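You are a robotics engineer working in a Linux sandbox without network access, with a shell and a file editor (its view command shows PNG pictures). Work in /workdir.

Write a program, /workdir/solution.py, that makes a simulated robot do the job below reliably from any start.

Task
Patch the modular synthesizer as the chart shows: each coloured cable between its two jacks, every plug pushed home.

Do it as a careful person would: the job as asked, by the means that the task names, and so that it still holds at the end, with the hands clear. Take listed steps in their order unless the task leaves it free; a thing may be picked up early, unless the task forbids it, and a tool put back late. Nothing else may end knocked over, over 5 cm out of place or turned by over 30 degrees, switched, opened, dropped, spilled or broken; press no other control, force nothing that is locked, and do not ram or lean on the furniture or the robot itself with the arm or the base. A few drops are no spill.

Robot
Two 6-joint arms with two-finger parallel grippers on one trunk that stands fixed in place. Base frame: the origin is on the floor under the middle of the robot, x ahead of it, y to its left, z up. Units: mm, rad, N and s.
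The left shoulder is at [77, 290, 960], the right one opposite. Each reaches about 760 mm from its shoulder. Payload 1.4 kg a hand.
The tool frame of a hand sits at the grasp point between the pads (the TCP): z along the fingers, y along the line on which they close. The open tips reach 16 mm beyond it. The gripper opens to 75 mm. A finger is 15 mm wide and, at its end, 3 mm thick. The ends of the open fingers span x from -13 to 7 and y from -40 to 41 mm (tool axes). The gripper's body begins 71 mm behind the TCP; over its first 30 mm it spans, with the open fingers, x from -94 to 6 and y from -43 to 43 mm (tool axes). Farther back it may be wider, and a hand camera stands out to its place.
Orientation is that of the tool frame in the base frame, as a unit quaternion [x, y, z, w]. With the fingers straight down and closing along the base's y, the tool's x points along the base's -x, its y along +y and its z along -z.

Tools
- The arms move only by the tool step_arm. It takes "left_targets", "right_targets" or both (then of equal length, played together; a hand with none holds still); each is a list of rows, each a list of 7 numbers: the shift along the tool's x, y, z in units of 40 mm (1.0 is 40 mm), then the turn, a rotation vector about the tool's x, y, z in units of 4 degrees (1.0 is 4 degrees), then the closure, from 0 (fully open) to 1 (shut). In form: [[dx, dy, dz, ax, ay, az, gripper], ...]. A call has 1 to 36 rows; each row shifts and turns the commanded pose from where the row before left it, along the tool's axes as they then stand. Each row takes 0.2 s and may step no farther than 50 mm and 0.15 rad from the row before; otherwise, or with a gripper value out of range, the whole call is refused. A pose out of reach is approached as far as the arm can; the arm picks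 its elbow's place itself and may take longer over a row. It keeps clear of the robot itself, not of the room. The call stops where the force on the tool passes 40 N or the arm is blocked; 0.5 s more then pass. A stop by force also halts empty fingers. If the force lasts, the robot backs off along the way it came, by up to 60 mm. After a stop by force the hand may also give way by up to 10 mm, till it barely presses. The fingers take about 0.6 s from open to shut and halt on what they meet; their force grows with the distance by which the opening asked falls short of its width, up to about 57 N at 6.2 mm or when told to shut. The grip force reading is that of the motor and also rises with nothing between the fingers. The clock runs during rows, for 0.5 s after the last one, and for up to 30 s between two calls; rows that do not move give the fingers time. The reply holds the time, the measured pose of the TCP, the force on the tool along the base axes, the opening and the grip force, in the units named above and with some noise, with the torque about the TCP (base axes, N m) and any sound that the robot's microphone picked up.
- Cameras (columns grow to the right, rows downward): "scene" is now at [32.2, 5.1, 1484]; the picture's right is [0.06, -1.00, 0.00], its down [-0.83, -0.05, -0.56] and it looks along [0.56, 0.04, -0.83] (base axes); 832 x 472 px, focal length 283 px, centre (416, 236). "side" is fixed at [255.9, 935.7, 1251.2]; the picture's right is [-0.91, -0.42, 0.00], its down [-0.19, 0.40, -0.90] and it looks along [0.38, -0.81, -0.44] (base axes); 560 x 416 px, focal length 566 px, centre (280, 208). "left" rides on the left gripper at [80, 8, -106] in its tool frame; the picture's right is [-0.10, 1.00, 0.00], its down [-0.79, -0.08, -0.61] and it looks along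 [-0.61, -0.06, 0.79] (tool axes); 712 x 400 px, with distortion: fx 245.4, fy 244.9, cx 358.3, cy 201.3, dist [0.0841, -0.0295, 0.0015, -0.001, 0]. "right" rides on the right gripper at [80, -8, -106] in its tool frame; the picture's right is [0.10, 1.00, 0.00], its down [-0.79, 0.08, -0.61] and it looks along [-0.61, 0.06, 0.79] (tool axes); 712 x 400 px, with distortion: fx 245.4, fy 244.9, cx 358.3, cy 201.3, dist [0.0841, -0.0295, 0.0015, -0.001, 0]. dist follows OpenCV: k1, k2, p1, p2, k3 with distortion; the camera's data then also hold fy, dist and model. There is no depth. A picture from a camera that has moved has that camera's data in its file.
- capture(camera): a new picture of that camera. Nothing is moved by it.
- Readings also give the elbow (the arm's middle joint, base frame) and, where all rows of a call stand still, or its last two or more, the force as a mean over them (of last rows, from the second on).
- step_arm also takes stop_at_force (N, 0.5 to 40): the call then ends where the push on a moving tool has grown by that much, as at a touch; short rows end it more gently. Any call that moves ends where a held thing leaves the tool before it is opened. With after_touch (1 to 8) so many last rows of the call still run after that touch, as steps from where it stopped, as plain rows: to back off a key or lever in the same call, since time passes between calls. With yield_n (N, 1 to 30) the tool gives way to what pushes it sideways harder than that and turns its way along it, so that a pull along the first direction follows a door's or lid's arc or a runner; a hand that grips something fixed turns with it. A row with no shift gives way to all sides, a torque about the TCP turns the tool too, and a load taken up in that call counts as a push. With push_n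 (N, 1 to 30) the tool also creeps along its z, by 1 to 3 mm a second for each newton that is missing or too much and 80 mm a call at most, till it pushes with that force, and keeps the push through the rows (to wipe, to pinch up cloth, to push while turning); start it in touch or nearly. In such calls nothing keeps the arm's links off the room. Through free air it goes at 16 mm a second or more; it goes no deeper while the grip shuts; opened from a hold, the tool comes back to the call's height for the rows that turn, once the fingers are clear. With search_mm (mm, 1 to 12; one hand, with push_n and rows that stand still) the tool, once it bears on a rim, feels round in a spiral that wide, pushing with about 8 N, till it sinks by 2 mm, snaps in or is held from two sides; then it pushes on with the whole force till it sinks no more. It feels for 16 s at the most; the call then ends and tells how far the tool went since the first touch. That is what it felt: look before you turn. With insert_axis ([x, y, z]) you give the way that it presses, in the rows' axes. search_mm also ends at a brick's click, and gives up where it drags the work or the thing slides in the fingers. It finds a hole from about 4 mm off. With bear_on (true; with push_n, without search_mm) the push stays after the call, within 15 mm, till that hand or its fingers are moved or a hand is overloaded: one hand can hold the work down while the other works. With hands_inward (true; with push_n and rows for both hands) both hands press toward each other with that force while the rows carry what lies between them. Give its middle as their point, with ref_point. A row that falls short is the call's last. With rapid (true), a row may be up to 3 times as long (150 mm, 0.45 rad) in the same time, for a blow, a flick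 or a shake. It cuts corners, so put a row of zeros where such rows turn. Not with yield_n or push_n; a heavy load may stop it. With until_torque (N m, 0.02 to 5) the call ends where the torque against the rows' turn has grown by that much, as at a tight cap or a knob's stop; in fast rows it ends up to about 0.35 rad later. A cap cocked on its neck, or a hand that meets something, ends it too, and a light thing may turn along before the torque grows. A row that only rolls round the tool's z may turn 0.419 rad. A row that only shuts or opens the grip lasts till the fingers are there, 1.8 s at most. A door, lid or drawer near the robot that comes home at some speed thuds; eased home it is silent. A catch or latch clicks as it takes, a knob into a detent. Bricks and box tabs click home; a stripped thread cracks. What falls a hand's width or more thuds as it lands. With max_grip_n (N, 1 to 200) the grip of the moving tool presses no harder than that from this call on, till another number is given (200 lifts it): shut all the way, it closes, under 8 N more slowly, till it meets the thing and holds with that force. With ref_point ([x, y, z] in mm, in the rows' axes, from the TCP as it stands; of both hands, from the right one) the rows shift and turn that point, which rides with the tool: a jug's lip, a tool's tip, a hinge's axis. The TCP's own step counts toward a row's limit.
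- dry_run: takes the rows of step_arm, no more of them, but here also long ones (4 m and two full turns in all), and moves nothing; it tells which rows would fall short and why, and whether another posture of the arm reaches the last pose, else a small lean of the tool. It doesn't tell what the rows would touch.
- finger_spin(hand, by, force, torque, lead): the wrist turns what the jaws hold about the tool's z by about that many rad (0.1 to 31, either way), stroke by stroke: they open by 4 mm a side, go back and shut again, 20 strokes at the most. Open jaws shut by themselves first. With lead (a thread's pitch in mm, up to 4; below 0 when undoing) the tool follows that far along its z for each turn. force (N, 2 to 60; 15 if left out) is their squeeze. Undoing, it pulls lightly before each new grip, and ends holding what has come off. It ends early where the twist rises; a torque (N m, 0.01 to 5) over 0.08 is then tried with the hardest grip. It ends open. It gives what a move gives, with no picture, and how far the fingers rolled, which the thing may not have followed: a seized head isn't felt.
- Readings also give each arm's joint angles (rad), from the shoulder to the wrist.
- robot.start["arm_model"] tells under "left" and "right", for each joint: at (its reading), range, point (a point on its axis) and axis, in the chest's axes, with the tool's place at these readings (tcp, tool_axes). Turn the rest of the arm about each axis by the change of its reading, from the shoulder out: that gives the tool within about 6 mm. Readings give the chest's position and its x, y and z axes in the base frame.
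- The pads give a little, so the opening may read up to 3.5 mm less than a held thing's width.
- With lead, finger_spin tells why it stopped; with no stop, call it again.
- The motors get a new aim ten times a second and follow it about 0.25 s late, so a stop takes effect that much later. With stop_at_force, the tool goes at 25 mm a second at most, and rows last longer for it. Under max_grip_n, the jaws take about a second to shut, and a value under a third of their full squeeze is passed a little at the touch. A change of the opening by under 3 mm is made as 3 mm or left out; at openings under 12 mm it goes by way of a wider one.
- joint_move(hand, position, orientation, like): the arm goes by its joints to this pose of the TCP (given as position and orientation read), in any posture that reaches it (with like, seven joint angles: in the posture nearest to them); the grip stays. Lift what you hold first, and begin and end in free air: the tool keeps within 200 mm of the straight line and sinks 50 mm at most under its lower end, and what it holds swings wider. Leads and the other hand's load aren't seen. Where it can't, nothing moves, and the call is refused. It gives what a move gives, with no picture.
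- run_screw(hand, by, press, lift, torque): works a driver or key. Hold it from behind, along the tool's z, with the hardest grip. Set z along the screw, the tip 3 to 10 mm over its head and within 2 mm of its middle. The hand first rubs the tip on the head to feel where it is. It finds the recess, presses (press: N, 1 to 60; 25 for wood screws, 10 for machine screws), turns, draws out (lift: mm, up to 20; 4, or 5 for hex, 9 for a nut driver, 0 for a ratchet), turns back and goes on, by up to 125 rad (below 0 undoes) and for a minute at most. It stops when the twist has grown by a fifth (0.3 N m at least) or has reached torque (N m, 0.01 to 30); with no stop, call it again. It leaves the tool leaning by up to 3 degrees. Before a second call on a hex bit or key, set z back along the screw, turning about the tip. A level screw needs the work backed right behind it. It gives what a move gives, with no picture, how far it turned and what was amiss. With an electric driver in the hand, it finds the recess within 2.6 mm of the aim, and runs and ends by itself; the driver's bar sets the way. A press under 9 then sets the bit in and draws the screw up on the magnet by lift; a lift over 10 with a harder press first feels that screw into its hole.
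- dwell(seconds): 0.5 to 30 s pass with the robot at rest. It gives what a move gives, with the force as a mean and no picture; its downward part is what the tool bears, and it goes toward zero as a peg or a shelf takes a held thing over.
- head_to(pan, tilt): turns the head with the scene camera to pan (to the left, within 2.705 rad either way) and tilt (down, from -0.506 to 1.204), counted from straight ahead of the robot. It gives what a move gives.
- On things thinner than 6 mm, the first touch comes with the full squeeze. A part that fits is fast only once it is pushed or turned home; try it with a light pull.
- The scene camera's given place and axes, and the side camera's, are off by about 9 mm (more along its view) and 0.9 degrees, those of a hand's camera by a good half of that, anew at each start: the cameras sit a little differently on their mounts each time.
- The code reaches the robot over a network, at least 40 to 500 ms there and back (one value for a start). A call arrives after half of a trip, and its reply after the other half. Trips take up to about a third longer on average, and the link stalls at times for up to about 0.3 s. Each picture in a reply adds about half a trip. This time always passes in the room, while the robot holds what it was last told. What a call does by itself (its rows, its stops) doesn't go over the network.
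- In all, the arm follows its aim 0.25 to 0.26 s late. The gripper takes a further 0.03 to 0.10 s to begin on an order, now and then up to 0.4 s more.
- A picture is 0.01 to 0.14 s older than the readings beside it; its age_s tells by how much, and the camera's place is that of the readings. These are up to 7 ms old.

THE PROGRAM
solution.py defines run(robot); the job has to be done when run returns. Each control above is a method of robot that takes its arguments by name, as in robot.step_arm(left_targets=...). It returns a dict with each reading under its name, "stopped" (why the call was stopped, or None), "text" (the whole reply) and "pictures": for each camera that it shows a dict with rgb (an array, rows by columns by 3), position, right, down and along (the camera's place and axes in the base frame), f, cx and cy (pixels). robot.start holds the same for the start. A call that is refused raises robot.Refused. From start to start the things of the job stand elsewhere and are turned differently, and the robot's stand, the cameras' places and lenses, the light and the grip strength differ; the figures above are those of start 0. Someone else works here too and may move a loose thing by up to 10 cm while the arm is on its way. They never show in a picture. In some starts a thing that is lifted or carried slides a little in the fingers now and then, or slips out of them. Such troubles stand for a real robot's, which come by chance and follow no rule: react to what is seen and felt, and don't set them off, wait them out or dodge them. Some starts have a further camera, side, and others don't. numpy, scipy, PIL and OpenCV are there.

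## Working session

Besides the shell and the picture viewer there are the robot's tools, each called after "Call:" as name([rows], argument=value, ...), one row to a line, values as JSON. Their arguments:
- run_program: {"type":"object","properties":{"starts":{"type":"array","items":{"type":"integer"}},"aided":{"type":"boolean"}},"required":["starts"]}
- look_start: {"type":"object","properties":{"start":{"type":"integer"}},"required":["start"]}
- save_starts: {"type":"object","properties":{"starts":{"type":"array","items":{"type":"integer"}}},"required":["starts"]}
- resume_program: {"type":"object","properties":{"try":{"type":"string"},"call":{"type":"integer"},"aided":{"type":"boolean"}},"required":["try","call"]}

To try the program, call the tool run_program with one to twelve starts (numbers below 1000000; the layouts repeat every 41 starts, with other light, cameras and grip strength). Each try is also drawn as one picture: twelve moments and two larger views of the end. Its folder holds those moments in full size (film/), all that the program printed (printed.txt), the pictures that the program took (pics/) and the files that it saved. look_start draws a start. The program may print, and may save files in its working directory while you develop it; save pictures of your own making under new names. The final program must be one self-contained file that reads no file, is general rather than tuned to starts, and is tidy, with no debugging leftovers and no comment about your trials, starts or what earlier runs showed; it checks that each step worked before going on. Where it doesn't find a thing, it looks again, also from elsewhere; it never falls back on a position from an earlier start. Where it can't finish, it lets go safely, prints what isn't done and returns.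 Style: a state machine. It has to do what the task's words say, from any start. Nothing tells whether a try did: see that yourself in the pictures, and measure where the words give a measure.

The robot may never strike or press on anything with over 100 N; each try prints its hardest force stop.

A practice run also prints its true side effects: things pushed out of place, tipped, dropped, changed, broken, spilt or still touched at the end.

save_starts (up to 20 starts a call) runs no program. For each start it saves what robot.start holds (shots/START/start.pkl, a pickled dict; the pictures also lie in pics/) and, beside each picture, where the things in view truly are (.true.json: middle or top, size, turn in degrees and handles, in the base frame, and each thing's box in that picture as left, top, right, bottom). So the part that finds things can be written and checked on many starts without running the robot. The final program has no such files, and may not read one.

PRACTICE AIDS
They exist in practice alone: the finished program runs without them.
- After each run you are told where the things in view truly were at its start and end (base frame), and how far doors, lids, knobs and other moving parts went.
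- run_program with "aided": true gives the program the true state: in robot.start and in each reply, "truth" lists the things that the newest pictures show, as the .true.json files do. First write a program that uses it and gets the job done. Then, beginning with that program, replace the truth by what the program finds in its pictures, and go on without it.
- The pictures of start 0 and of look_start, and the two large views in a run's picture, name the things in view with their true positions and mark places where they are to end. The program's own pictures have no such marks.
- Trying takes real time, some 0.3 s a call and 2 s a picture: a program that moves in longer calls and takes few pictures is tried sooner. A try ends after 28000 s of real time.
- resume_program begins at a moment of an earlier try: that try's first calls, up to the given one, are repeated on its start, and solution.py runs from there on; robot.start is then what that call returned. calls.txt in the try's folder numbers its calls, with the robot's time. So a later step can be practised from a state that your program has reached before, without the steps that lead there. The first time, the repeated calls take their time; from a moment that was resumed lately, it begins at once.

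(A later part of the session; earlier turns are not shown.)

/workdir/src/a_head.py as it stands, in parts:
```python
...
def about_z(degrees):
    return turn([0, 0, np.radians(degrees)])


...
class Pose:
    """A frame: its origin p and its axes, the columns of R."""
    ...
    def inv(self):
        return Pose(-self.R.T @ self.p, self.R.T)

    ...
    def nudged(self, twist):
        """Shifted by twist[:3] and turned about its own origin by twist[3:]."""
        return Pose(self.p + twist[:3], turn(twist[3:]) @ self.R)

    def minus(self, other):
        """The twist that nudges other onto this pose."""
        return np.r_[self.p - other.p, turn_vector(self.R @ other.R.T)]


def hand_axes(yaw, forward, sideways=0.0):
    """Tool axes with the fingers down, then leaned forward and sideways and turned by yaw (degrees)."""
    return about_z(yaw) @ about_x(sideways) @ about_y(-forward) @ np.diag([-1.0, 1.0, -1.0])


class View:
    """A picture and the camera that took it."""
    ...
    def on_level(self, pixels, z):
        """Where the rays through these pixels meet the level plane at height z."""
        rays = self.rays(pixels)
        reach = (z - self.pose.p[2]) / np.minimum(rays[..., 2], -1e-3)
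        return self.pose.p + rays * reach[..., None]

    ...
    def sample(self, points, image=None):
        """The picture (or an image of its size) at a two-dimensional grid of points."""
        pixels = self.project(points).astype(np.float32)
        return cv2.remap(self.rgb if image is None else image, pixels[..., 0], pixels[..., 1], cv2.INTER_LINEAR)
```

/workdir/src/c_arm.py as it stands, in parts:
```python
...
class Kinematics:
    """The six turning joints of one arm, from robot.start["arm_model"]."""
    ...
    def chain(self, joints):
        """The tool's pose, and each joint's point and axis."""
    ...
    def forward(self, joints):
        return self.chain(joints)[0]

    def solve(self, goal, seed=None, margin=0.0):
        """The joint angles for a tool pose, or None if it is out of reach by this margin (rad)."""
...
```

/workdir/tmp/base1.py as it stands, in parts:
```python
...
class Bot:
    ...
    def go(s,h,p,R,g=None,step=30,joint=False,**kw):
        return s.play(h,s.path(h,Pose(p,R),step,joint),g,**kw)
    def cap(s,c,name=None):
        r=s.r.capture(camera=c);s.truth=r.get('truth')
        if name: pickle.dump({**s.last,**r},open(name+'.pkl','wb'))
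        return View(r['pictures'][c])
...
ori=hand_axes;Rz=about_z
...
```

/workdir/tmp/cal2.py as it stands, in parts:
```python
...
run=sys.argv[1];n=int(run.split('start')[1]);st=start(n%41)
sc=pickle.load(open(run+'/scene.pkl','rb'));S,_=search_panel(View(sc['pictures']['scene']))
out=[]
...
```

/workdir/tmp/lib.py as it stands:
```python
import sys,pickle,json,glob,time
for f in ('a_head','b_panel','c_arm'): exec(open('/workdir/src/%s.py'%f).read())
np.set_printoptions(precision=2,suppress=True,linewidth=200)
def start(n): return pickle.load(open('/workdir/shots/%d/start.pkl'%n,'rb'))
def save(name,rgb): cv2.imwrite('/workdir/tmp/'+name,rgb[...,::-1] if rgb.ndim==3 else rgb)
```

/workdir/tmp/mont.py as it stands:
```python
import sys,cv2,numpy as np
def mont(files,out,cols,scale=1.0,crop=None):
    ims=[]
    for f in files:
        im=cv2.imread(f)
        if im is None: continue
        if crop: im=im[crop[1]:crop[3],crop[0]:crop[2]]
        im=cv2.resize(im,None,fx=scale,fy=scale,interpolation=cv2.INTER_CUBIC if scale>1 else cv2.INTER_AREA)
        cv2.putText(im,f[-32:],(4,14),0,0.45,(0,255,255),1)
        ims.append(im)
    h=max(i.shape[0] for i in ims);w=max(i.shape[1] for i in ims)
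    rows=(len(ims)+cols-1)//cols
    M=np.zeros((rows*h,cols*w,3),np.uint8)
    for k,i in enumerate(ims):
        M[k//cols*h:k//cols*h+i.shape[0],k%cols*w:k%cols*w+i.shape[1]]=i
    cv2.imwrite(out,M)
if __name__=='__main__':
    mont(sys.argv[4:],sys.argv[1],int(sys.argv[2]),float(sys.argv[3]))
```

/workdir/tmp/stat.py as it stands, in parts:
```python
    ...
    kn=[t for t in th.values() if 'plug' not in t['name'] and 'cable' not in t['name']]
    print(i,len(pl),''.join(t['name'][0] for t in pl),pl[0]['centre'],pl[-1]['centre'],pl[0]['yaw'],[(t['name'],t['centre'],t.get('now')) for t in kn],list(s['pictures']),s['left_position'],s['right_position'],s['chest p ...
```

```bash
cd /workdir && cat > tmp/cal3.py <<'E'
exec(open('/workdir/tmp/lib.py').read())
run=sys.argv[1];n=int(run.split('start')[1]);st=start(n%41)
S,out=pickle.load(open(run+'/cal.pk','rb'))
K={h:Kinematics(st['arm_model'][h],np.array([0,0,960.])) for h in ('left','right')}
def torques(k,q):
    T,P,A=k.chain(q)
    masses=[((P[1]+P[2])/2,1.2,1),((P[2]+P[3])/2,1.0,2),(P[3],.35,2),(P[4],.35,3),(P[5],.35,4),(T([-40,0,-100]),.7,5)]
    return np.array([sum(np.cross(c-P[i],[0,0,-9.81*m])@A[i] for c,m,l in masses if l>=i)/1000 for i in range(6)])
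for h in ('left','right'):
  O=[o for o in out if o['h']==h];k=K[h]
  if len(O)<12: continue
  for o in O:
    o['F']=k.forward(o['q']);o['M']=o['F'].inv()@Pose(*o['read']);o['tq']=torques(k,o['q'])
  print('mount spread',np.std([o['M'].p for o in O],0),np.mean([o['M'].p for o in O],0))
  for mode in ('off','off+sag','off+sag+lash','off+sag+lash+gain','off+sag+lash+base'):
    def mis(x,pr=True):
        S2=S.nudged(np.r_[x[0:2]*(h=='left'),0,0,0,x[2]*.01*(h=='left')]);E=Pose().nudged(x[3:9]*[1,1,1,.01,.01,.01])
        B=Pose([0,0,960])@Pose().nudged(x[33:39]*[1,1,1,.01,.01,.01]*('base' in mode))@Pose([0,0,-960])
        r=[]
        for o in O:
            q=o['q']+x[9:15]*.01+x[15:21]*.003*o['tq']*('sag' in mode)+x[21:27]*.003*np.tanh(o['tq']/.1)*('lash' in mode)+x[27:33]*.01*(o['q']-k.home)*('gain' in mode)
            r.append((S2@Pose(*o['cam'])).minus(B@k.forward(q)@o['M']@E)*[1,1,1,200,200,200])
        return np.r_[np.ravel(r),x*.1] if pr else np.array(r)
    x=least_squares(mis,np.zeros(39),loss='soft_l1',f_scale=1).x
    r=mis(x,False);print(h,mode,'rms mm',r[:,:3].std(0),'deg',np.degrees(r[:,3:].std(0)/200))
    print('  S',x[:3],'mount',x[3:6],np.degrees(x[6:9]*.01),'off deg',np.degrees(x[9:15]*.01),'\n  sag mrad/Nm',x[15:21]*3,'lash mrad',x[21:27]*3,'gain%',x[27:33],'base',x[33:39])
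  print(np.mean([o['tq'] for o in O],0),np.std([o['tq'] for o in O],0))
E
python3 tmp/cal3.py runs/012_start20; python3 tmp/cal3.py runs/012_start3
```

```text
mount spread [0.24 0.26 0.18] [  79.4     7.73 -106.04]
left off rms mm [0.85 0.77 1.44] deg [0.23 0.27 0.25]
  S [2.22 0.62 0.95] mount [ 0.82 -1.7   9.49] [ 0.16 -0.23  0.41] off deg [ 0.51 -0.24  0.6  -2.19  2.61 -1.34] 
  sag mrad/Nm [0. 0. 0. 0. 0. 0.] lash mrad [0. 0. 0. 0. 0. 0.] gain% [0. 0. 0. 0. 0. 0.] base [0. 0. 0. 0. 0. 0.]
left off+sag rms mm [0.79 0.66 0.87] deg [0.2  0.18 0.25]
  S [2.69 0.58 0.98] mount [ 1.12 -2.22 10.17] [ 0.23 -0.41  0.63] off deg [ 0.51 -1.19  0.06 -2.14  2.57 -1.07] 
  sag mrad/Nm [  0.     1.57   1.03  10.61 -10.57  14.11] lash mrad [0. 0. 0. 0. 0. 0.] gain% [0. 0. 0. 0. 0. 0.] base [0. 0. 0. 0. 0. 0.]
left off+sag+lash rms mm [0.77 0.66 0.85] deg [0.18 0.18 0.22]
  S [2.72 0.63 1.02] mount [ 1.15 -2.31 10.24] [ 0.24 -0.35  0.65] off deg [ 0.51 -1.06  0.29 -2.05  2.53 -1.08] 
  sag mrad/Nm [ -0.     1.55  -0.02   7.97 -27.74   1.09] lash mrad [ 0.   -1.65  0.47  2.22  5.16 11.83] gain% [0. 0. 0. 0. 0. 0.] base [0. 0. 0. 0. 0. 0.]
left off+sag+lash+gain rms mm [0.78 0.63 0.85] deg [0.16 0.16 0.22]
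  S [2.09 0.51 1.07] mount [ 1.15 -2.2  10.06] [ 0.29 -0.36  0.68] off deg [ 0.55 -1.07  0.38 -2.3   2.53 -1.05] 
  sag mrad/Nm [-0.    1.3   0.53 -0.71 16.87  1.13] lash mrad [ 0.   -1.68  0.6   3.11  6.07 11.94] gain% [ 0.14 -0.05 -0.38 -0.99  2.47 -0.06] base [0. 0. 0. 0. 0. 0.]
left off+sag+lash+base rms mm [0.66 0.67 0.44] deg [0.1  0.15 0.13]
  S [0.73 0.37 0.9 ] mount [ 0.69 -2.62 11.01] [ 0.28 -0.26  0.56] off deg [ 0.82  0.29  0.54 -2.57  2.92 -1.28] 
  sag mrad/Nm [-0.    0.61  0.53  3.52 -1.99  0.59] lash mrad [0.   0.47 0.85 4.11 3.94 6.04] gain% [-0.  0.  0.  0.  0. -0.] base [-0.73 -0.37  2.9  -0.49 -1.81  0.39]
[ 0.    9.18  5.49  0.37 -0.01  0.  ] [0.   2.4  0.4  0.49 0.24 0.01]
mount spread [0.44 0.29 0.34] [  79.61   -7.53 -105.55]
right off rms mm [0.82 1.29 1.2 ] deg [0.16 0.13 0.13]
  S [0. 0. 0.] mount [ 0.24 -1.55 -0.37] [ 0.3   0.21 -1.1 ] off deg [-0.85  2.38 -3.97  3.88 -0.89  0.49] 
  sag mrad/Nm [0. 0. 0. 0. 0. 0.] lash mrad [0. 0. 0. 0. 0. 0.] gain% [0. 0. 0. 0. 0. 0.] base [0. 0. 0. 0. 0. 0.]
right off+sag rms mm [0.79 1.28 0.95] deg [0.15 0.12 0.14]
  S [0. 0. 0.] mount [ 0.46 -1.5  -0.65] [ 0.36  0.08 -0.89] off deg [-0.85  5.63 -5.88  3.46 -0.84  0.25] 
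  sag mrad/Nm [ 0.   -3.88  4.34  8.98  7.99  0.83] lash mrad [0. 0. 0. 0. 0. 0.] gain% [0. 0. 0. 0. 0. 0.] base [0. 0. 0. 0. 0. 0.]
right off+sag+lash rms mm [0.79 1.28 0.95] deg [0.15 0.12 0.14]
  S [0. 0. 0.] mount [ 0.47 -1.52 -0.63] [ 0.36  0.08 -0.88] off deg [-0.85  5.29 -5.56  3.23 -0.84  0.25] 
  sag mrad/Nm [ 0.   -3.89  4.42  8.9   6.23  0.14] lash mrad [-0.    6.23 -6.41  4.47  0.32  1.14] gain% [0. 0. 0. 0. 0. 0.] base [0. 0. 0. 0. 0. 0.]
right off+sag+lash+gain rms mm [0.71 1.05 0.9 ] deg [0.17 0.14 0.12]
  S [0. 0. 0.] mount [ 0.74 -2.19  0.46] [ 0.33  0.01 -0.79] off deg [-1.16  1.88 -3.69  3.33 -0.87  0.17] 
  sag mrad/Nm [ 0.    1.25  0.53 -4.56 10.19  2.41] lash mrad [ 0.    2.82 -4.93  4.58  0.17 37.19] gain% [ 1.4  -2.01  0.19 -1.49  0.46  0.64] base [0. 0. 0. 0. 0. 0.]
right off+sag+lash+base rms mm [0.81 0.59 0.84] deg [0.1  0.1  0.13]
  S [0. 0. 0.] mount [ 0.84 -1.17 -2.36] [ 0.4  -0.08 -0.36] off deg [-1.44  2.48 -1.82  1.42 -1.37  0.38] 
  sag mrad/Nm [-0.   -2.25  2.72  3.42  6.42  0.19] lash mrad [-0.    3.62 -2.76  2.19 -0.24  1.79] gain% [-0. -0.  0.  0. -0.  0.] base [ 0.96  1.31  0.39 -1.95 -0.5   1.27]
[ 0.   14.08  6.62  1.08  0.04 -0.01] [0.   0.34 0.1  0.11 0.13 0.01]
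mount spread [0.24 0.48 0.27] [  79.65    7.62 -105.94]
left off rms mm [0.59 0.55 0.59] deg [0.14 0.2  0.15]
  S [-0.56 -0.31  0.31] mount [-1.01 -3.59 -3.21] [-0.52  0.89 -1.02] off deg [ 0.12 -0.07  0.16  0.18  0.54  2.59] 
  sag mrad/Nm [0. 0. 0. 0. 0. 0.] lash mrad [0. 0. 0. 0. 0. 0.] gain% [0. 0. 0. 0. 0. 0.] base [0. 0. 0. 0. 0. 0.]
left off+sag rms mm [0.58 0.54 0.55] deg [0.11 0.14 0.14]
  S [-0.59 -0.18  0.34] mount [-1.48 -3.96 -2.72] [-0.44  1.01 -1.15] off deg [ 0.08 -0.45 -0.33  0.11  0.5   2.39] 
  sag mrad/Nm [ 0.    0.45  1.43  6.11 10.19 10.64] lash mrad [0. 0. 0. 0. 0. 0.] gain% [0. 0. 0. 0. 0. 0.] base [0. 0. 0. 0. 0. 0.]
left off+sag+lash rms mm [0.51 0.54 0.49] deg [0.08 0.13 0.13]
  S [-0.47 -0.15  0.38] mount [-1.48 -4.01 -2.66] [-0.43  1.01 -1.15] off deg [ 0.08 -0.38 -0.13  0.03  0.5   2.41] 
  sag mrad/Nm [-0.    0.43  0.68  3.92 -6.47  0.74] lash mrad [-0.   -0.59 -0.21  3.94  4.21  7.33] gain% [0. 0. 0. 0. 0. 0.] base [0. 0. 0. 0. 0. 0.]
left off+sag+lash+gain rms mm [0.49 0.54 0.44] deg [0.08 0.13 0.12]
  S [-1.07  0.02  0.38] mount [-1.27 -4.05 -2.5 ] [-0.41  0.97 -1.1 ] off deg [ 0.19 -1.67  1.03 -0.01  0.49  2.47] 
  sag mrad/Nm [ 0.    3.07 -2.62  9.25 -0.59  1.03] lash mrad [-0.   -2.51  1.6   3.67  4.54 10.61] gain% [ 0.39 -2.03 -0.05  0.39  0.42  0.05] base [0. 0. 0. 0. 0. 0.]
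left off+sag+lash+base rms mm [0.51 0.54 0.48] deg [0.08 0.13 0.13]
  S [-0.06 -0.19  0.35] mount [-1.49 -4.05 -2.6 ] [-0.43  1.01 -1.15] off deg [ 0.03 -0.25 -0.23 -0.03  0.48  2.41] 
  sag mrad/Nm [ 0.    0.38  1.16  3.58 -3.92  0.74] lash mrad [-0.   -0.4  -0.37  3.97  3.83  7.51] gain% [ 0. -0. -0. -0.  0.  0.] base [ 0.06  0.19  0.1   0.05 -0.17 -0.12]
[0.   9.2  5.67 0.47 0.02 0.  ] [0.   1.91 0.3  0.4  0.19 0.01]
```

```bash
cd /workdir && cat > tmp/ex_geo.py <<'E'
def run(robot):
    b=Bot(robot)
    print(robot.start['chest position'],robot.start['chest axes'])
    b.go('left',[360,220,930],ori(0,0),0.88,joint=True,rest=2)
    b.go('right',[360,70,980],ori(90,53),0,joint=True,rest=3);b.cap('right','g0');b.cap('side');b.cap('scene')
    b.go('right',[360,130,950],ori(90,53),0,rest=3);b.cap('right','g1')
    b.go('right',[360,20,980],ori(90,53),0,rest=3)
    b.go('left',[400,220,930],ori(-90,0),0.88,joint=True,rest=3);b.cap('right','g2');b.cap('left','g2l')
    b.go('right',[400,120,950],ori(90,53),0,rest=3);b.cap('right','g3');b.cap('side')
    b.go('right',[360,-100,980],ori(90,53),0,rest=3)
    b.go('left',[330,250,900],ori(0,-20),0.0,joint=True,rest=3);b.cap('left','g4')
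    b.go('left',[330,250,900],ori(-90,0,-30),0.0,joint=True,rest=3);b.cap('left','g5')
E
mk(){ cat src/a_head.py src/b_panel.py src/c_arm.py tmp/base1.py $1 > solution.py; }; mk tmp/ex_geo.py
```

```text
(no output)
```

Call:
run_program(starts=[3])

```text
start 3: the program crashed; ended at 30 s after 17 calls; force stops 0; side effects: none; picture: runs/013_start3/film.png
truly, at the start (base frame, mm): yellow synth cable middle [476.0, -87.0, 751.0]; yellow mini plug middle [367.0, -61.0, 754.0], turned -94.0 degrees; yellow mini plug middle [364.0, -97.0, 754.0], turned -94.0 degrees; red synth cable middle [471.0, -157.0, 751.0]; red mini plug middle [361.0, -131.0, 754.0], turned -94.0 degrees; red mini plug middle [359.0, -167.0, 754.0], turned -94.0 degrees; blue synth cable middle [461.0, -297.0, 751.0]; blue mini plug middle [351.0, -271.0, 754.0], turned -94.0 degrees; blue mini plug middle [349.0, -307.0, 754.0], turned -94.0 degrees; green synth cable middle [481.0, -18.0, 751.0]; green mini plug middle [372.0, 8.0, 754.0], turned -94.0 degrees; green mini plug middle [369.0, -27.0, 754.0], turned -94.0 degrees; purple synth cable middle [466.0, -227.0, 751.0]; purple mini plug middle [356.0, -201.0, 754.0], turned -94.0 degrees; purple mini plug middle [354.0, -237.0, 754.0], turned -94.0 degrees; modular gain knob middle [499.0, 143.0, 796.0], turned to 218.0 degrees (shut 0.0, open 270.0)
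truly, at the end (base frame, mm): yellow synth cable middle [476.0, -87.0, 751.0]; yellow mini plug middle [367.0, -61.0, 754.0], turned -94.0 degrees; yellow mini plug middle [364.0, -97.0, 754.0], turned -94.0 degrees; red synth cable middle [471.0, -157.0, 751.0]; red mini plug middle [361.0, -131.0, 754.0], turned -94.0 degrees; red mini plug middle [359.0, -167.0, 754.0], turned -94.0 degrees; blue synth cable middle [461.0, -297.0, 751.0]; blue mini plug middle [351.0, -271.0, 754.0], turned -94.0 degrees; blue mini plug middle [349.0, -307.0, 754.0], turned -94.0 degrees; green synth cable middle [481.0, -18.0, 751.0]; green mini plug middle [372.0, 8.0, 754.0], turned -94.0 degrees; green mini plug middle [369.0, -27.0, 754.0], turned -94.0 degrees; purple synth cable middle [466.0, -227.0, 751.0]; purple mini plug middle [356.0, -201.0, 754.0], turned -94.0 degrees; purple mini plug middle [354.0, -237.0, 754.0], turned -94.0 degrees; modular synthesizer middle [468.0, 277.0, 765.0], turned -92.0 degrees
truly, parts that move: modular gain knob turns from 0 (shut) to 270 (open) degrees: 218 at the start, 218 to 218 on the way, 218 at the end; modular decay knob turns from 0 (shut) to 270 (open) degrees: 181 at the start, 181 to 181 on the way, 181 at the end
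[0.3, 0.1, 960.1] [[1.0, -0.0004, 0.0], [0.0004, 1.0, 0.0], [0.0, 0.0, 1.0]]
left t 2.1 p [358.1 219.6 931.1] err [-1.9 -0.4  1.1] [-0.18  0.19  0.46] F [-0.4, -0.5, 0.6] gap 8.1 0.1 [] w0.4
right t 7.0 p [360.6  67.1 979.8] err [ 0.6 -2.9 -0.2] [-0.49  0.26 -0.73] F [0.2, -0.6, 0.7] gap 75.0 0.2 [] w0.8
right t 10.5 p [357.5 129.5 949.2] err [-2.5 -0.5 -0.8] [0.09 0.15 0.76] F [-2.4, -2.6, 0.2] gap 75.0 0.1 [] w0.4
right t 13.2 p [365.   19.1 976.7] err [ 5.  -0.9 -3.3] [-0.13 -0.33 -0.75] F [3.5, 1.6, 0.5] gap 75.0 0.0 [] w0.4
left t 17.7 p [399.3 220.1 931.1] err [-0.7  0.1  1.1] [-0.17 -0.16  0.62] F [-2.5, 0.6, -1.2] gap 8.1 0.0 [] w0.7
right t 20.9 p [400.1 120.6 951.1] err [0.1 0.6 1.1] [ 0.4  -0.08  0.65] F [-3.3, -2.0, -0.3] gap 75.0 0.0 [] w0.4
right t 24.9 p [ 360.2 -102.5  975.3] err [ 0.2 -2.5 -4.7] [-0.55 -0.14 -0.62] F [2.7, 0.8, 0.6] gap 75.0 0.1 [] w0.5
left t 29.4 p [330.2 251.7 900. ] err [0.2 1.7 0. ] [-0.   -0.37 -0.87] F [-2.4, 0.3, -0.8] gap 75.0 0.1 [] w0.8
Traceback (most recent call last):
  File "solution.py", line 416, in run
    b.go('left',[330,250,900],ori(-90,0,-30),0.0,joint=True,rest=3);b.cap('left','g5')
    ~~~~^^^^^^^^^^^^^^^^^^^^^^^^^^^^^^^^^^^^^^^^^^^^^^^^^^^^^^^^^^^
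  File "solution.py", line 386, in go
    return s.play(h,s.path(h,Pose(p,R),step,joint),g,**kw)
                    ~~~~~~^^^^^^^^^^^^^^^^^^^^^^^^
  File "solution.py", line 367, in path
    q1=s.k[h].solve(goal,q0);assert q1 is not None,('unreachable',goal.p)
                                    ^^^^^^^^^^^^^^
AssertionError: ('unreachable', array([330., 250., 900.]))
```

```bash
cd /workdir && ls runs/013_start3/pics/*.png; python3 tmp/mont.py tmp/a.png 2 1 $(ls runs/013_start3/pics/*.png | grep -v 000_)
```

```text
runs/013_start3/pics/000_left.png
runs/013_start3/pics/000_right.png
runs/013_start3/pics/000_scene.png
runs/013_start3/pics/000_side.png
runs/013_start3/pics/004_right.png
runs/013_start3/pics/005_side.png
runs/013_start3/pics/006_scene.png
runs/013_start3/pics/008_right.png
runs/013_start3/pics/012_right.png
runs/013_start3/pics/013_left.png
runs/013_start3/pics/015_right.png
runs/013_start3/pics/016_side.png
runs/013_start3/pics/020_left.png
```

View /workdir/tmp/a.png

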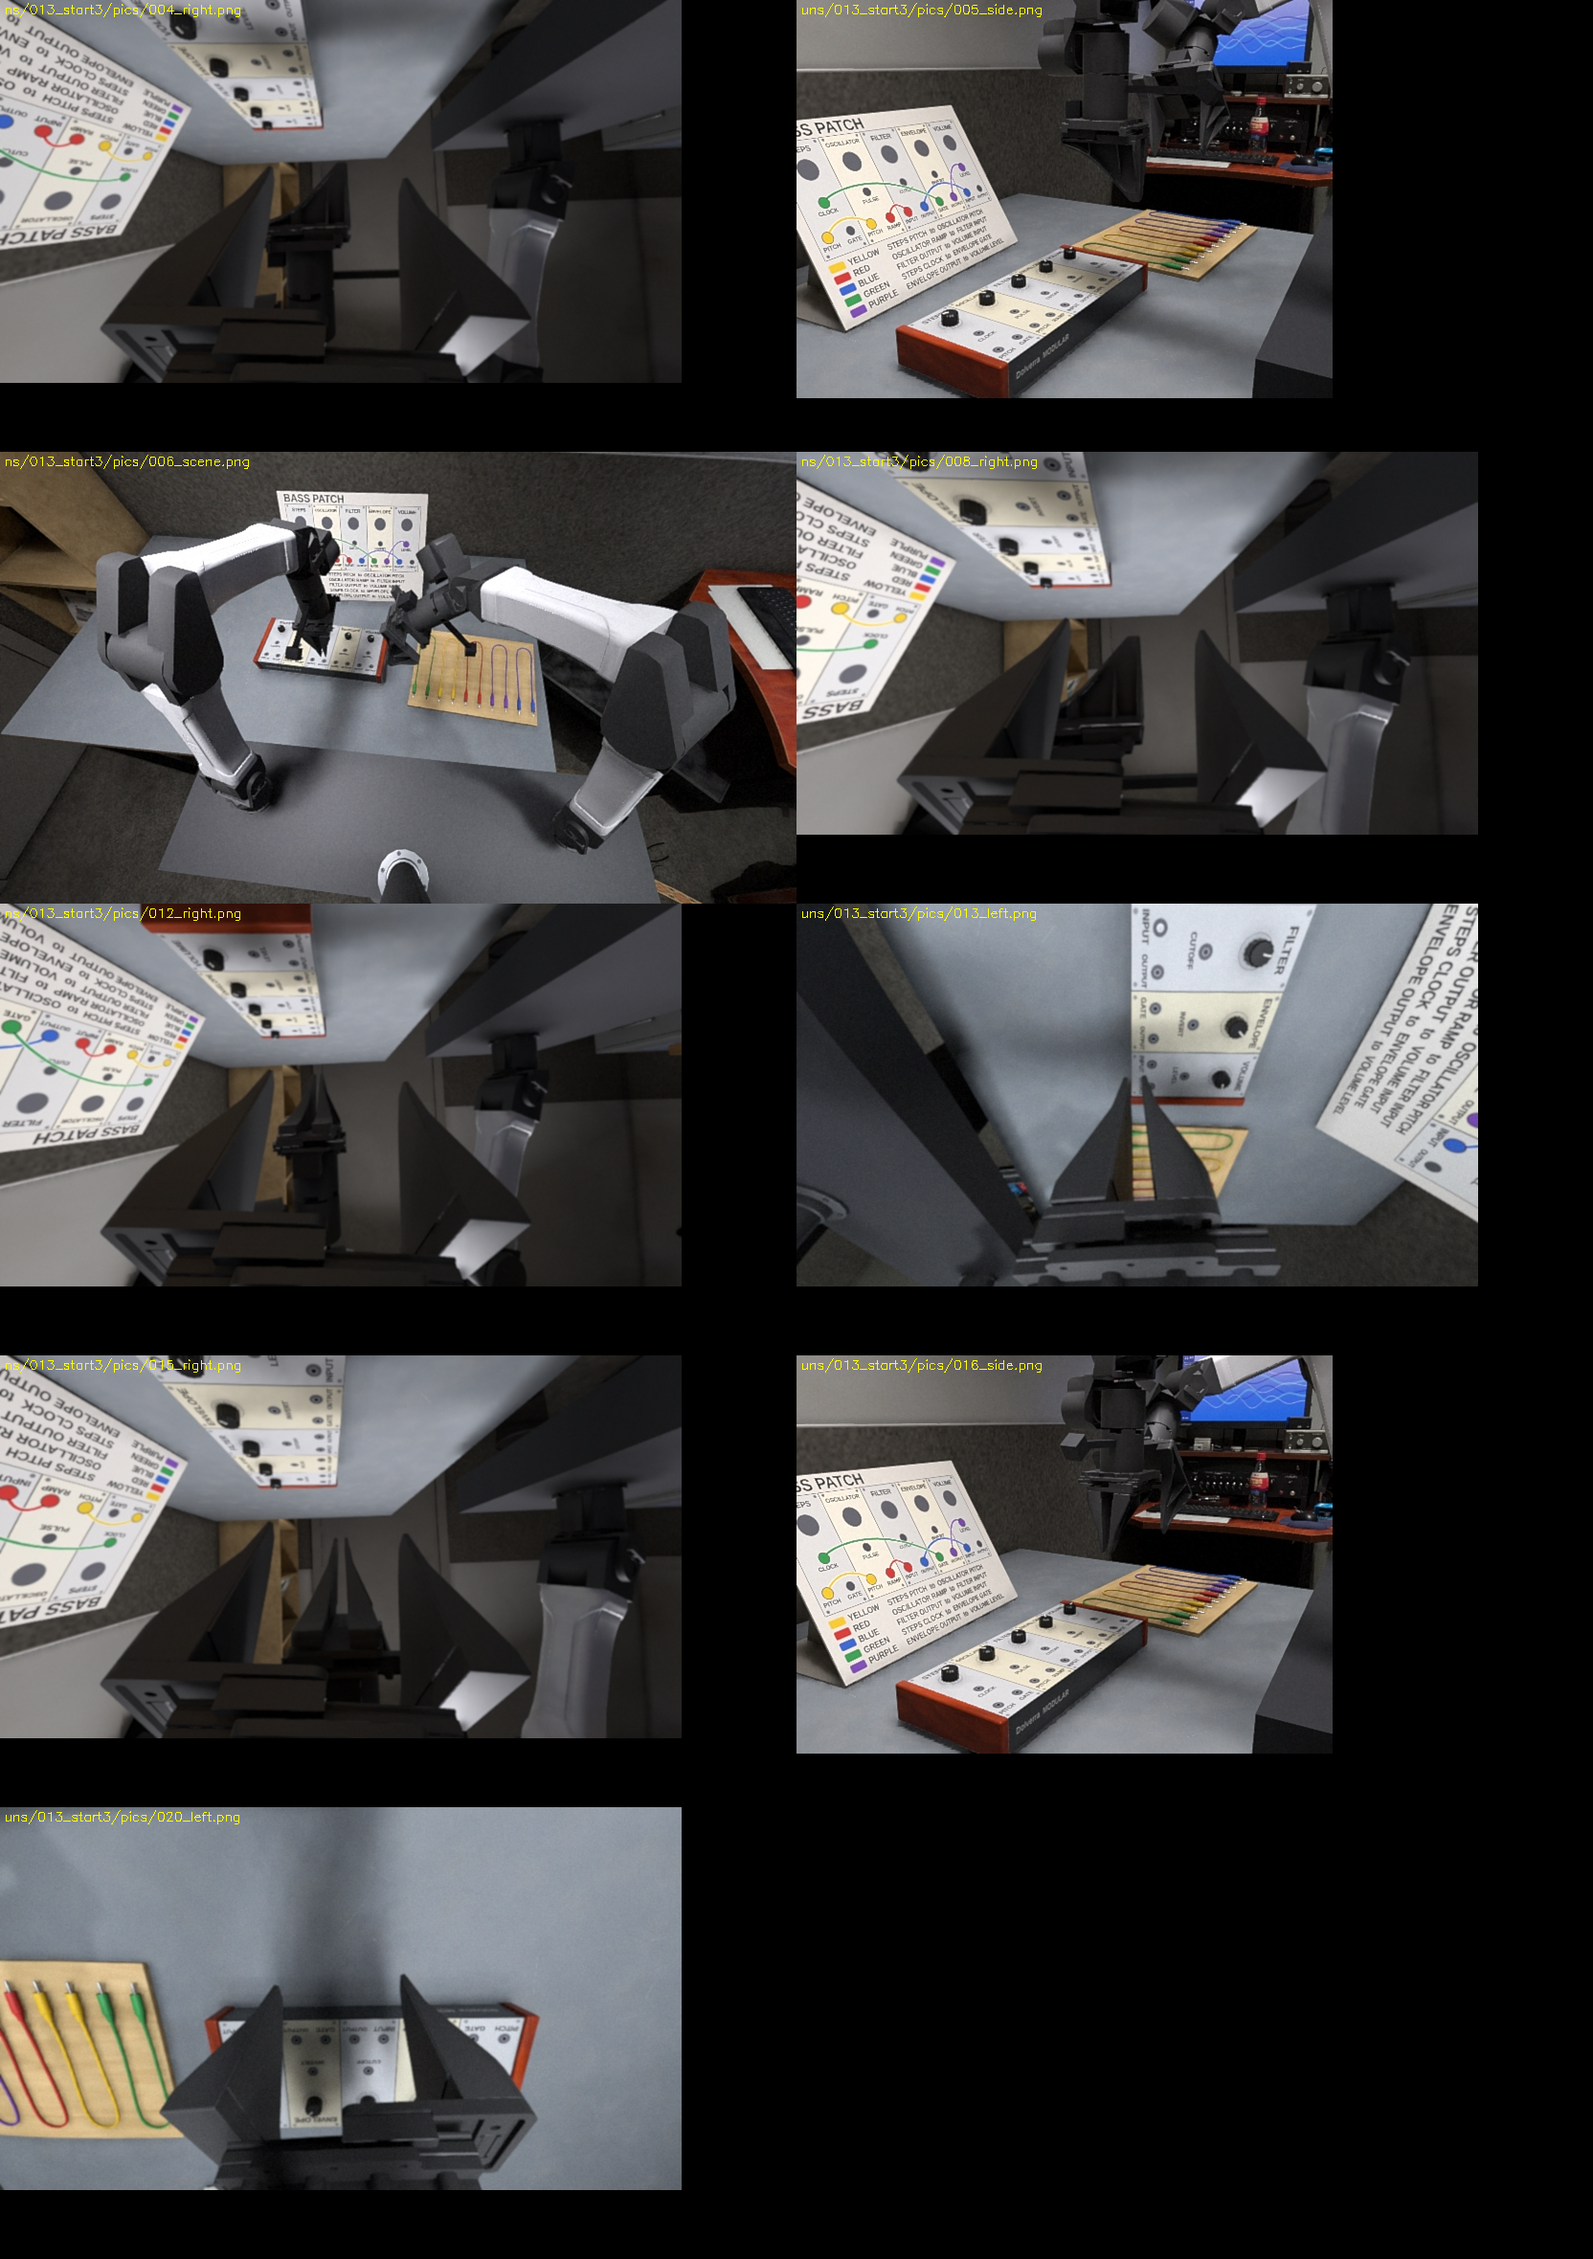

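```bash
cd /workdir && cat > tmp/t3.py <<'E'
exec(open('/workdir/tmp/lib.py').read())
ims=[]
def rect(name,cam,plane):
    d=pickle.load(open('runs/013_start3/%s.pkl'%name,'rb'));v=View(d['pictures'][cam])
    T=Pose(d['left_position'],Rotation.from_quat(d['left_orientation']).as_matrix())
    a,b=np.meshgrid(np.arange(-130,130,.4),np.arange(-200,40,.4))
    P=np.stack([a,0*a,b],-1) if plane=='xz' else np.stack([0*a,a,b],-1)
    im=(255*(v.sample(T(P))/255.)**.45).astype(np.uint8)
    for x in range(-120,130,20):
        im[::5,int((x+130)/.4)]=(255,255,0);cv2.putText(im,str(x),(int((x+130)/.4),595),0,.35,(255,255,0))
    for z in range(-180,40,20):
        im[int((z+200)/.4),::5]=(255,255,0);cv2.putText(im,str(z),(0,int((z+200)/.4)),0,.35,(255,255,0))
    ims.append(im)
rect('g0','right','xz');rect('g1','right','xz');rect('g2','right','yz');rect('g3','right','yz')
save('a.png',np.vstack([np.hstack(ims[:2]),np.hstack(ims[2:])]))
im=cv2.imread('runs/013_start3/pics/005_side.png')[0:230,230:480];im=cv2.resize((255*(im/255.)**.5).astype(np.uint8),None,fx=4,fy=4,interpolation=cv2.INTER_CUBIC);cv2.imwrite('tmp/b.png',im)
E
python3 tmp/t3.py
```

```text
(no output)
```

View /workdir/tmp/a.png

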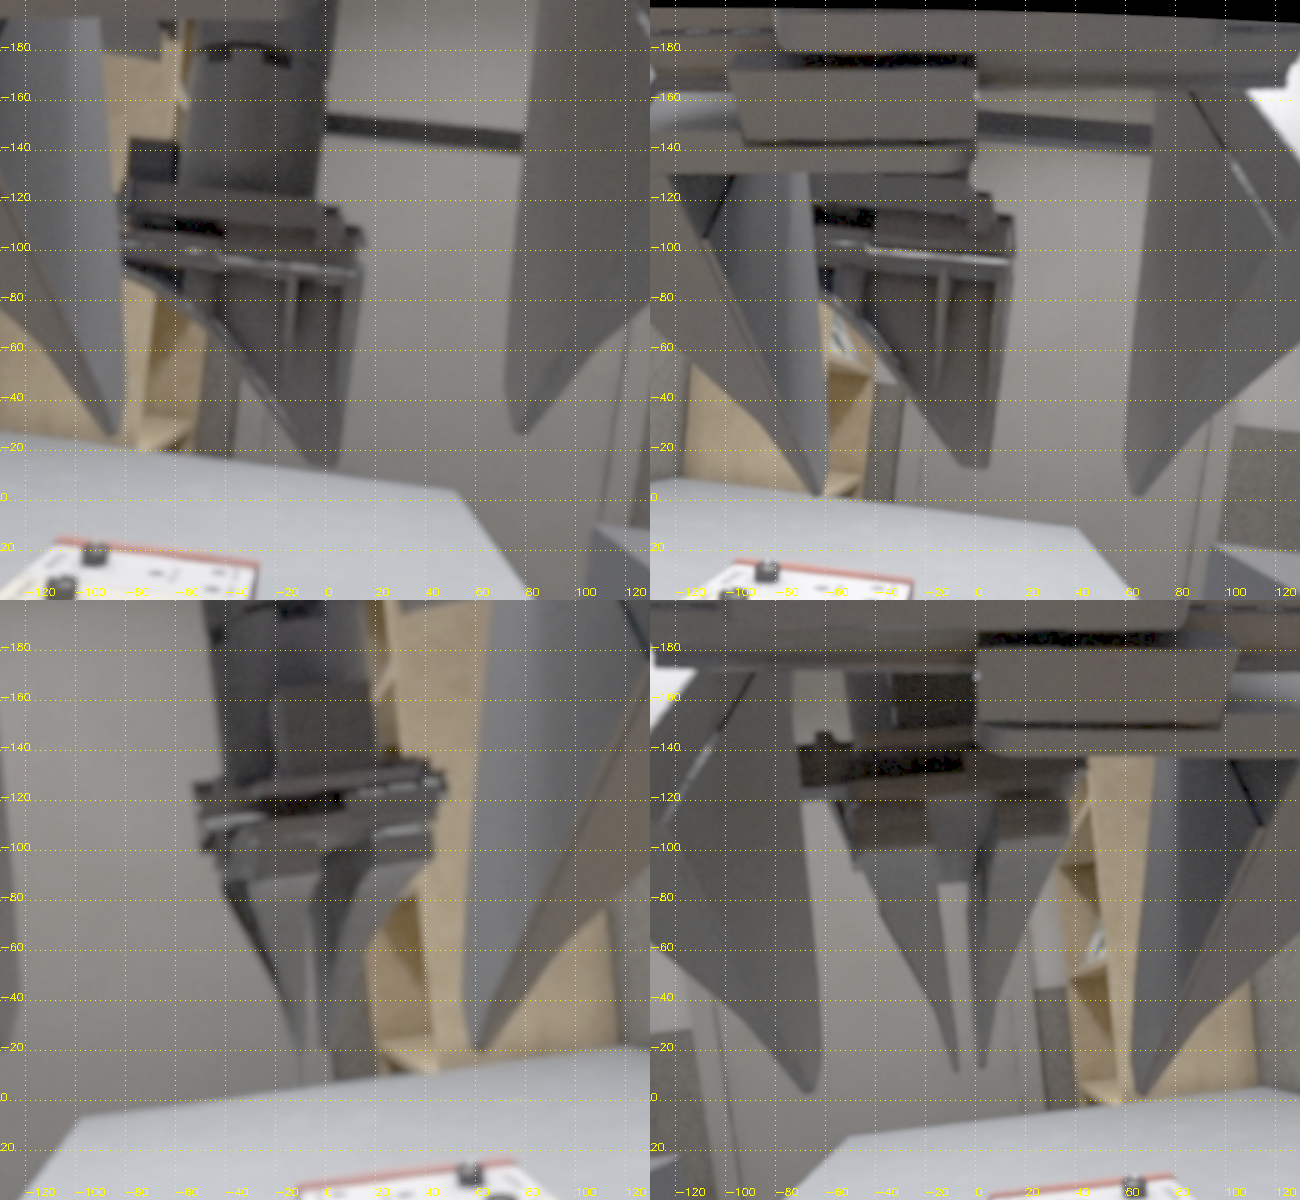

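View /workdir/tmp/b.png

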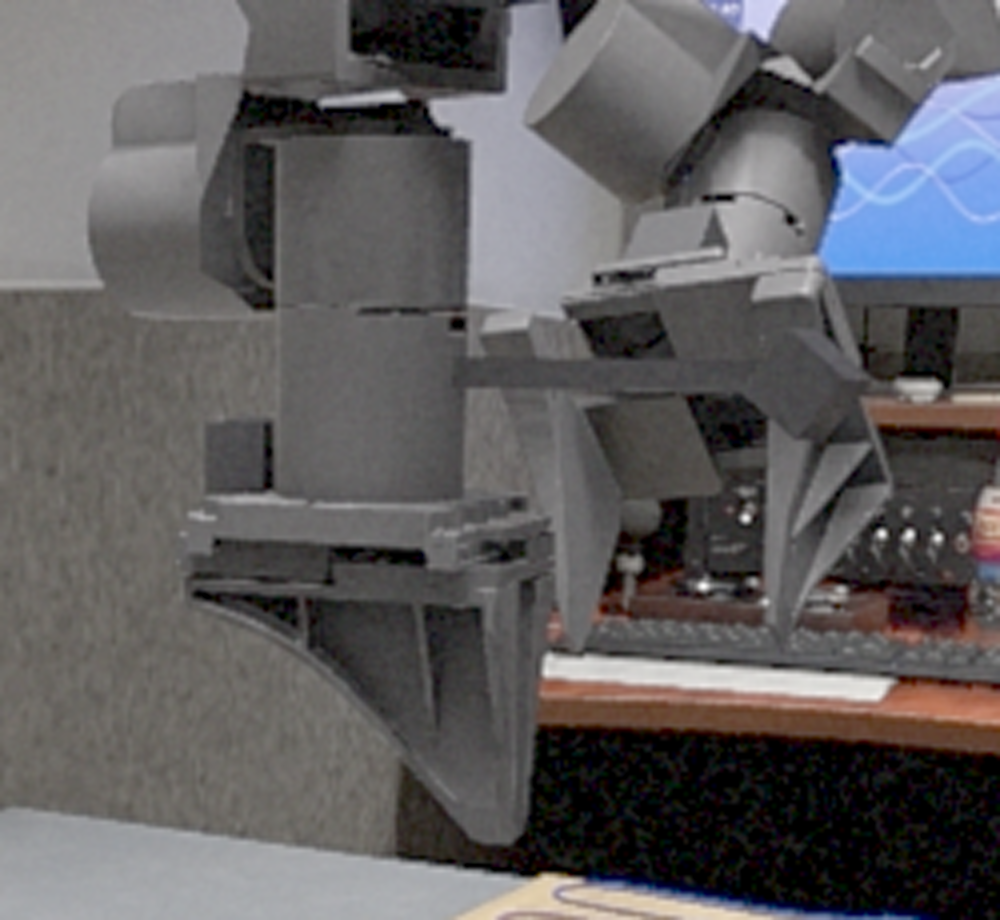

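```bash
cd /workdir && cat > tmp/t4.py <<'E'
exec(open('/workdir/tmp/lib.py').read())
s=start(0);v=View(s['pictures']['scene'])
for z in (860,880,890,900): print(z,v.on_level(np.array([[258,392.],[590,412],[208,334],[660,359],[400,345]]),z).ravel())
s=start(3);v=View(s['pictures']['side'])
for z in (860,880,890,900): print(z,v.on_level(np.array([[479,371.],[559,378],[520,320]]),z).ravel())
print([start(n)['chest position'] for n in range(0,40,5)])
print([start(n)['chest axes'] for n in (3,20,21)])
K={h:Kinematics(s['arm_model'][h],np.array([0,0,960.])) for h in ('left','right')}
for n in range(40):
    tr=[]
    for c in ('scene','side','left','right'):
        try: t=json.load(open('shots/%d/pics/000_%s.true.json'%(n,c)))
        except: continue
        tr+=t if isinstance(t,list) else t.get('things',t.get('truth'))
    if n==0: print(tr[:2])
    P={tuple(t['centre']):t for t in tr if 'plug' in t['name']}
    P=sorted(P.values(),key=lambda t:-t['centre'][1])
    line=''
    for t in P:
        yaw=t['yaw']+90;c=np.array(t['centre'])+about_z(yaw)@[-20,0,0];ok=[]
        for f in range(-10,51,5):
            R=hand_axes(yaw,f);T=Pose(c-R@[0,0,11],R)
            if K['right'].solve(T,None,.06) is not None and T([100,0,-115])[0]>175: ok.append(f)
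        line+=' %3d..%2d'%(min(ok),max(ok)) if ok else '   none '
    print(n,len(P),np.array(P[0]['centre'])[:2],np.array(P[-1]['centre'])[:2],yaw,line)
E
python3 tmp/t4.py
```

```text
860 [  69.8   314.62  860.     77.47 -318.79  860.    170.51  463.77  860.    181.26 -488.53  860.    174.43   48.12  860.  ]
880 [  68.59  304.7   880.     76.02 -308.41  880.    166.07  449.07  880.    176.48 -472.71  880.    169.87   46.74  880.  ]
890 [  67.99  299.74  890.     75.29 -303.22  890.    163.86  441.72  890.    174.09 -464.8   890.    167.59   46.05  890.  ]
900 [  67.39  294.78  900.     74.57 -298.03  900.    161.64  434.37  900.    171.7  -456.89  900.    165.31   45.36  900.  ]
860 [163.63 428.68 860.   110.37 409.38 860.   149.83 316.36 860.  ]
880 [157.85 465.86 880.   109.42 448.32 880.   145.31 363.72 880.  ]
890 [154.96 484.45 890.   108.94 467.78 890.   143.04 387.41 890.  ]
900 [152.07 503.04 900.   108.47 487.25 900.   140.78 411.09 900.  ]
[[0.0, -0.1, 959.9], [0.1, -0.0, 960.1], [-0.1, -0.1, 959.9], [-0.0, 0.1, 960.1], [0.1, -0.0, 960.1], [-0.1, 0.1, 960.2], [-0.0, 0.0, 960.1], [-0.1, 0.1, 960.0]]
[[[1.0, -0.0004, 0.0], [0.0004, 1.0, 0.0], [0.0, 0.0, 1.0]], [[1.0, -0.0004, 0.0], [0.0004, 1.0, 0.0], [0.0, 0.0, 1.0]], [[1.0, -0.0004, 0.0], [0.0004, 1.0, 0.0], [0.0, 0.0, 1.0]]]
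[{'name': 'yellow synth cable', 'centre': [593.0, 29.0, 751.0], 'corners': [[505.0, 11.0, 754.0], [668.0, 16.0, 751.0], [668.0, 43.0, 751.0], [505.0, 47.0, 754.0]], 'top_z': 754.0, 'box': [414, 198, 429, 238]}, {'name': 'yellow mini plug', 'centre': [482.0, 47.0, 754.0], 'size': [10.0, 10.0, 50.0], 'yaw': -90.0, 'tilt': 90, 'foot_top_z': [749.0, 759.0], 'box': [412, 237, 416, 251]}]
0 10 [482. 117.] [ 482. -199.] 0.0   30..50  20..50  15..50   5..50   0..50  -5..50 -10..50 -10..50 -10..50 -10..50
1 10 [430.  48.] [ 446. -268.] 3.0    0..50  -5..50 -10..50 -10..50 -10..50 -10..50 -10..50 -10..50 -10..50 -10..50
2 10 [399. 104.] [ 398. -212.] 0.0    5..50   0..50 -10..50 -10..50 -10..50 -10..50 -10..50 -10..50 -10..50 -10..50
3 10 [372.   8.] [ 349. -307.] -4.0  -10..50 -10..50 -10..50 -10..50 -10..50 -10..50 -10..50 -10..40 -10..35 -10..35
4 10 [426. 136.] [ 432. -180.] 1.0   20..50  10..50   5..50  -5..50 -10..50 -10..50 -10..50 -10..50 -10..50 -10..50
5 10 [480.  62.] [ 487. -254.] 1.0   15..50  10..50   5..50   0..50  -5..50 -10..50 -10..50 -10..50 -10..50 -10..50
6 10 [469. 123.] [ 426. -190.] -8.0   30..50  20..50  10..50   0..50  -5..50 -10..50 -10..50 -10..50 -10..50 -10..50
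7 10 [377. 140.] [ 380. -176.] 1.0   15..50   0..50  -5..50 -10..50 -10..50 -10..50 -10..50 -10..50 -10..50 -10..50
8 10 [409. 111.] [ 418. -204.] 2.0   10..50   5..50  -5..50 -10..50 -10..50 -10..50 -10..50 -10..50 -10..50 -10..50
9 10 [410.  28.] [ 417. -288.] 1.0  -10..50 -10..50 -10..50 -10..50 -10..50 -10..50 -10..50 -10..50 -10..50 -10..50
10 10 [431.  65.] [ 428. -251.] 0.0    5..50  -5..50 -10..50 -10..50 -10..50 -10..50 -10..50 -10..50 -10..50 -10..50
11 10 [405.  98.] [ 420. -217.] 3.0    5..50   0..50 -10..50 -10..50 -10..50 -10..50 -10..50 -10..50 -10..50 -10..50
12 10 [437. 129.] [ 418. -187.] -3.0   25..50  10..50   5..50  -5..50 -10..50 -10..50 -10..50 -10..50 -10..50 -10..50
13 10 [439.   2.] [ 475. -312.] 7.0   -5..50 -10..50 -10..50 -10..50 -10..50 -10..50 -10..50 -10..50 -10..50 -10..50
14 10 [492.  63.] [ 468. -252.] -4.0   20..50  10..50   5..50   0..50  -5..50 -10..50 -10..50 -10..50 -10..50 -10..50
15 10 [510.  49.] [ 515. -267.] 1.0   20..50  15..50  10..50   5..50   0..50  -5..50  -5..50 -10..50 -10..50 -10..50
16 10 [431. 152.] [ 389. -161.] -8.0   35..50  20..50   5..50  -5..50 -10..50 -10..50 -10..50 -10..50 -10..50 -10..50
17 10 [466.  54.] [ 492. -261.] 5.0   10..50   5..50   0..50  -5..50 -10..50 -10..50 -10..50 -10..50 -10..50 -10..50
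18 10 [442.  63.] [ 480. -251.] 7.0    5..50   0..50  -5..50  -5..50 -10..50 -10..50 -10..50 -10..50 -10..50 -10..50
19 10 [416.  19.] [ 428. -296.] 2.0  -10..50 -10..50 -10..50 -10..50 -10..50 -10..50 -10..50 -10..50 -10..50 -10..50
20 10 [359. 121.] [ 391. -193.] 6.0    5..50  -5..50 -10..50 -10..50 -10..50 -10..50 -10..50 -10..50 -10..50 -10..50
21 10 [441. 119.] [ 436. -197.] -1.0   20..50  10..50   5..50  -5..50 -10..50 -10..50 -10..50 -10..50 -10..50 -10..50
22 10 [420. 128.] [ 371. -184.] -9.0   20..50  10..50  -5..50 -10..50 -10..50 -10..50 -10..50 -10..50 -10..50 -10..50
23 10 [387. 135.] [ 322. -174.] -12.0   15..50   0..50 -10..50 -10..50 -10..50 -10..45 -10..30 -10..25 -10..20 -10..15
24 10 [467. 145.] [ 473. -171.] 1.0   35..50  25..50  15..50  10..50   0..50  -5..50  -5..50 -10..50 -10..50 -10..50
25 10 [389.  17.] [ 431. -296.] 7.0  -10..50 -10..50 -10..50 -10..50 -10..50 -10..50 -10..50 -10..50 -10..50 -10..50
26 10 [380.   4.] [ 392. -311.] 2.0  -10..50 -10..50 -10..50 -10..50 -10..50 -10..50 -10..50 -10..50 -10..50 -10..50
27 10 [451.  52.] [ 464. -263.] 2.0    5..50   0..50  -5..50 -10..50 -10..50 -10..50 -10..50 -10..50 -10..50 -10..50
28 10 [378.  19.] [ 404. -296.] 5.0  -10..50 -10..50 -10..50 -10..50 -10..50 -10..50 -10..50 -10..50 -10..50 -10..50
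29 10 [476.  60.] [ 476. -256.] 0.0   15..50   5..50   0..50  -5..50 -10..50 -10..50 -10..50 -10..50 -10..50 -10..50
30 10 [430.   2.] [ 449. -313.] 3.0   -5..50 -10..50 -10..50 -10..50 -10..50 -10..50 -10..50 -10..50 -10..50 -10..50
31 10 [349. 103.] [ 408. -207.] 11.0   -5..35 -10..50 -10..50 -10..50 -10..50 -10..50 -10..50 -10..50 -10..50 -10..50
32 10 [340.  51.] [ 294. -262.] -8.0  -10..25 -10..20 -10..15 -10..15 -10..10 -10..10 -10.. 5 -10.. 0 -10.. 0 -10.. 0
33 10 [371.  64.] [ 355. -252.] -3.0  -10..50 -10..50 -10..50 -10..50 -10..50 -10..50 -10..50 -10..50 -10..50 -10..45
34 10 [348.  30.] [ 343. -286.] -1.0  -10..30 -10..30 -10..30 -10..30 -10..30 -10..30 -10..30 -10..25 -10..25 -10..25
35 10 [427. 125.] [ 424. -191.] 0.0   20..50  10..50   0..50  -5..50 -10..50 -10..50 -10..50 -10..50 -10..50 -10..50
36 10 [394.  64.] [ 439. -249.] 8.0   -5..50 -10..50 -10..50 -10..50 -10..50 -10..50 -10..50 -10..50 -10..50 -10..50
37 10 [382. 156.] [ 414. -158.] 6.0   20..50  10..50   0..50  -5..50 -10..50 -10..50 -10..50 -10..50 -10..50 -10..50
38 10 [417.  51.] [ 488. -257.] 13.0    0..50  -5..50 -10..50 -10..50 -10..50 -10..50 -10..50 -10..50 -10..50 -10..50
39 10 [488.  64.] [ 470. -252.] -3.0   20..50  10..50   5..50   0..50  -5..50 -10..50 -10..50 -10..50 -10..50 -10..50
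```

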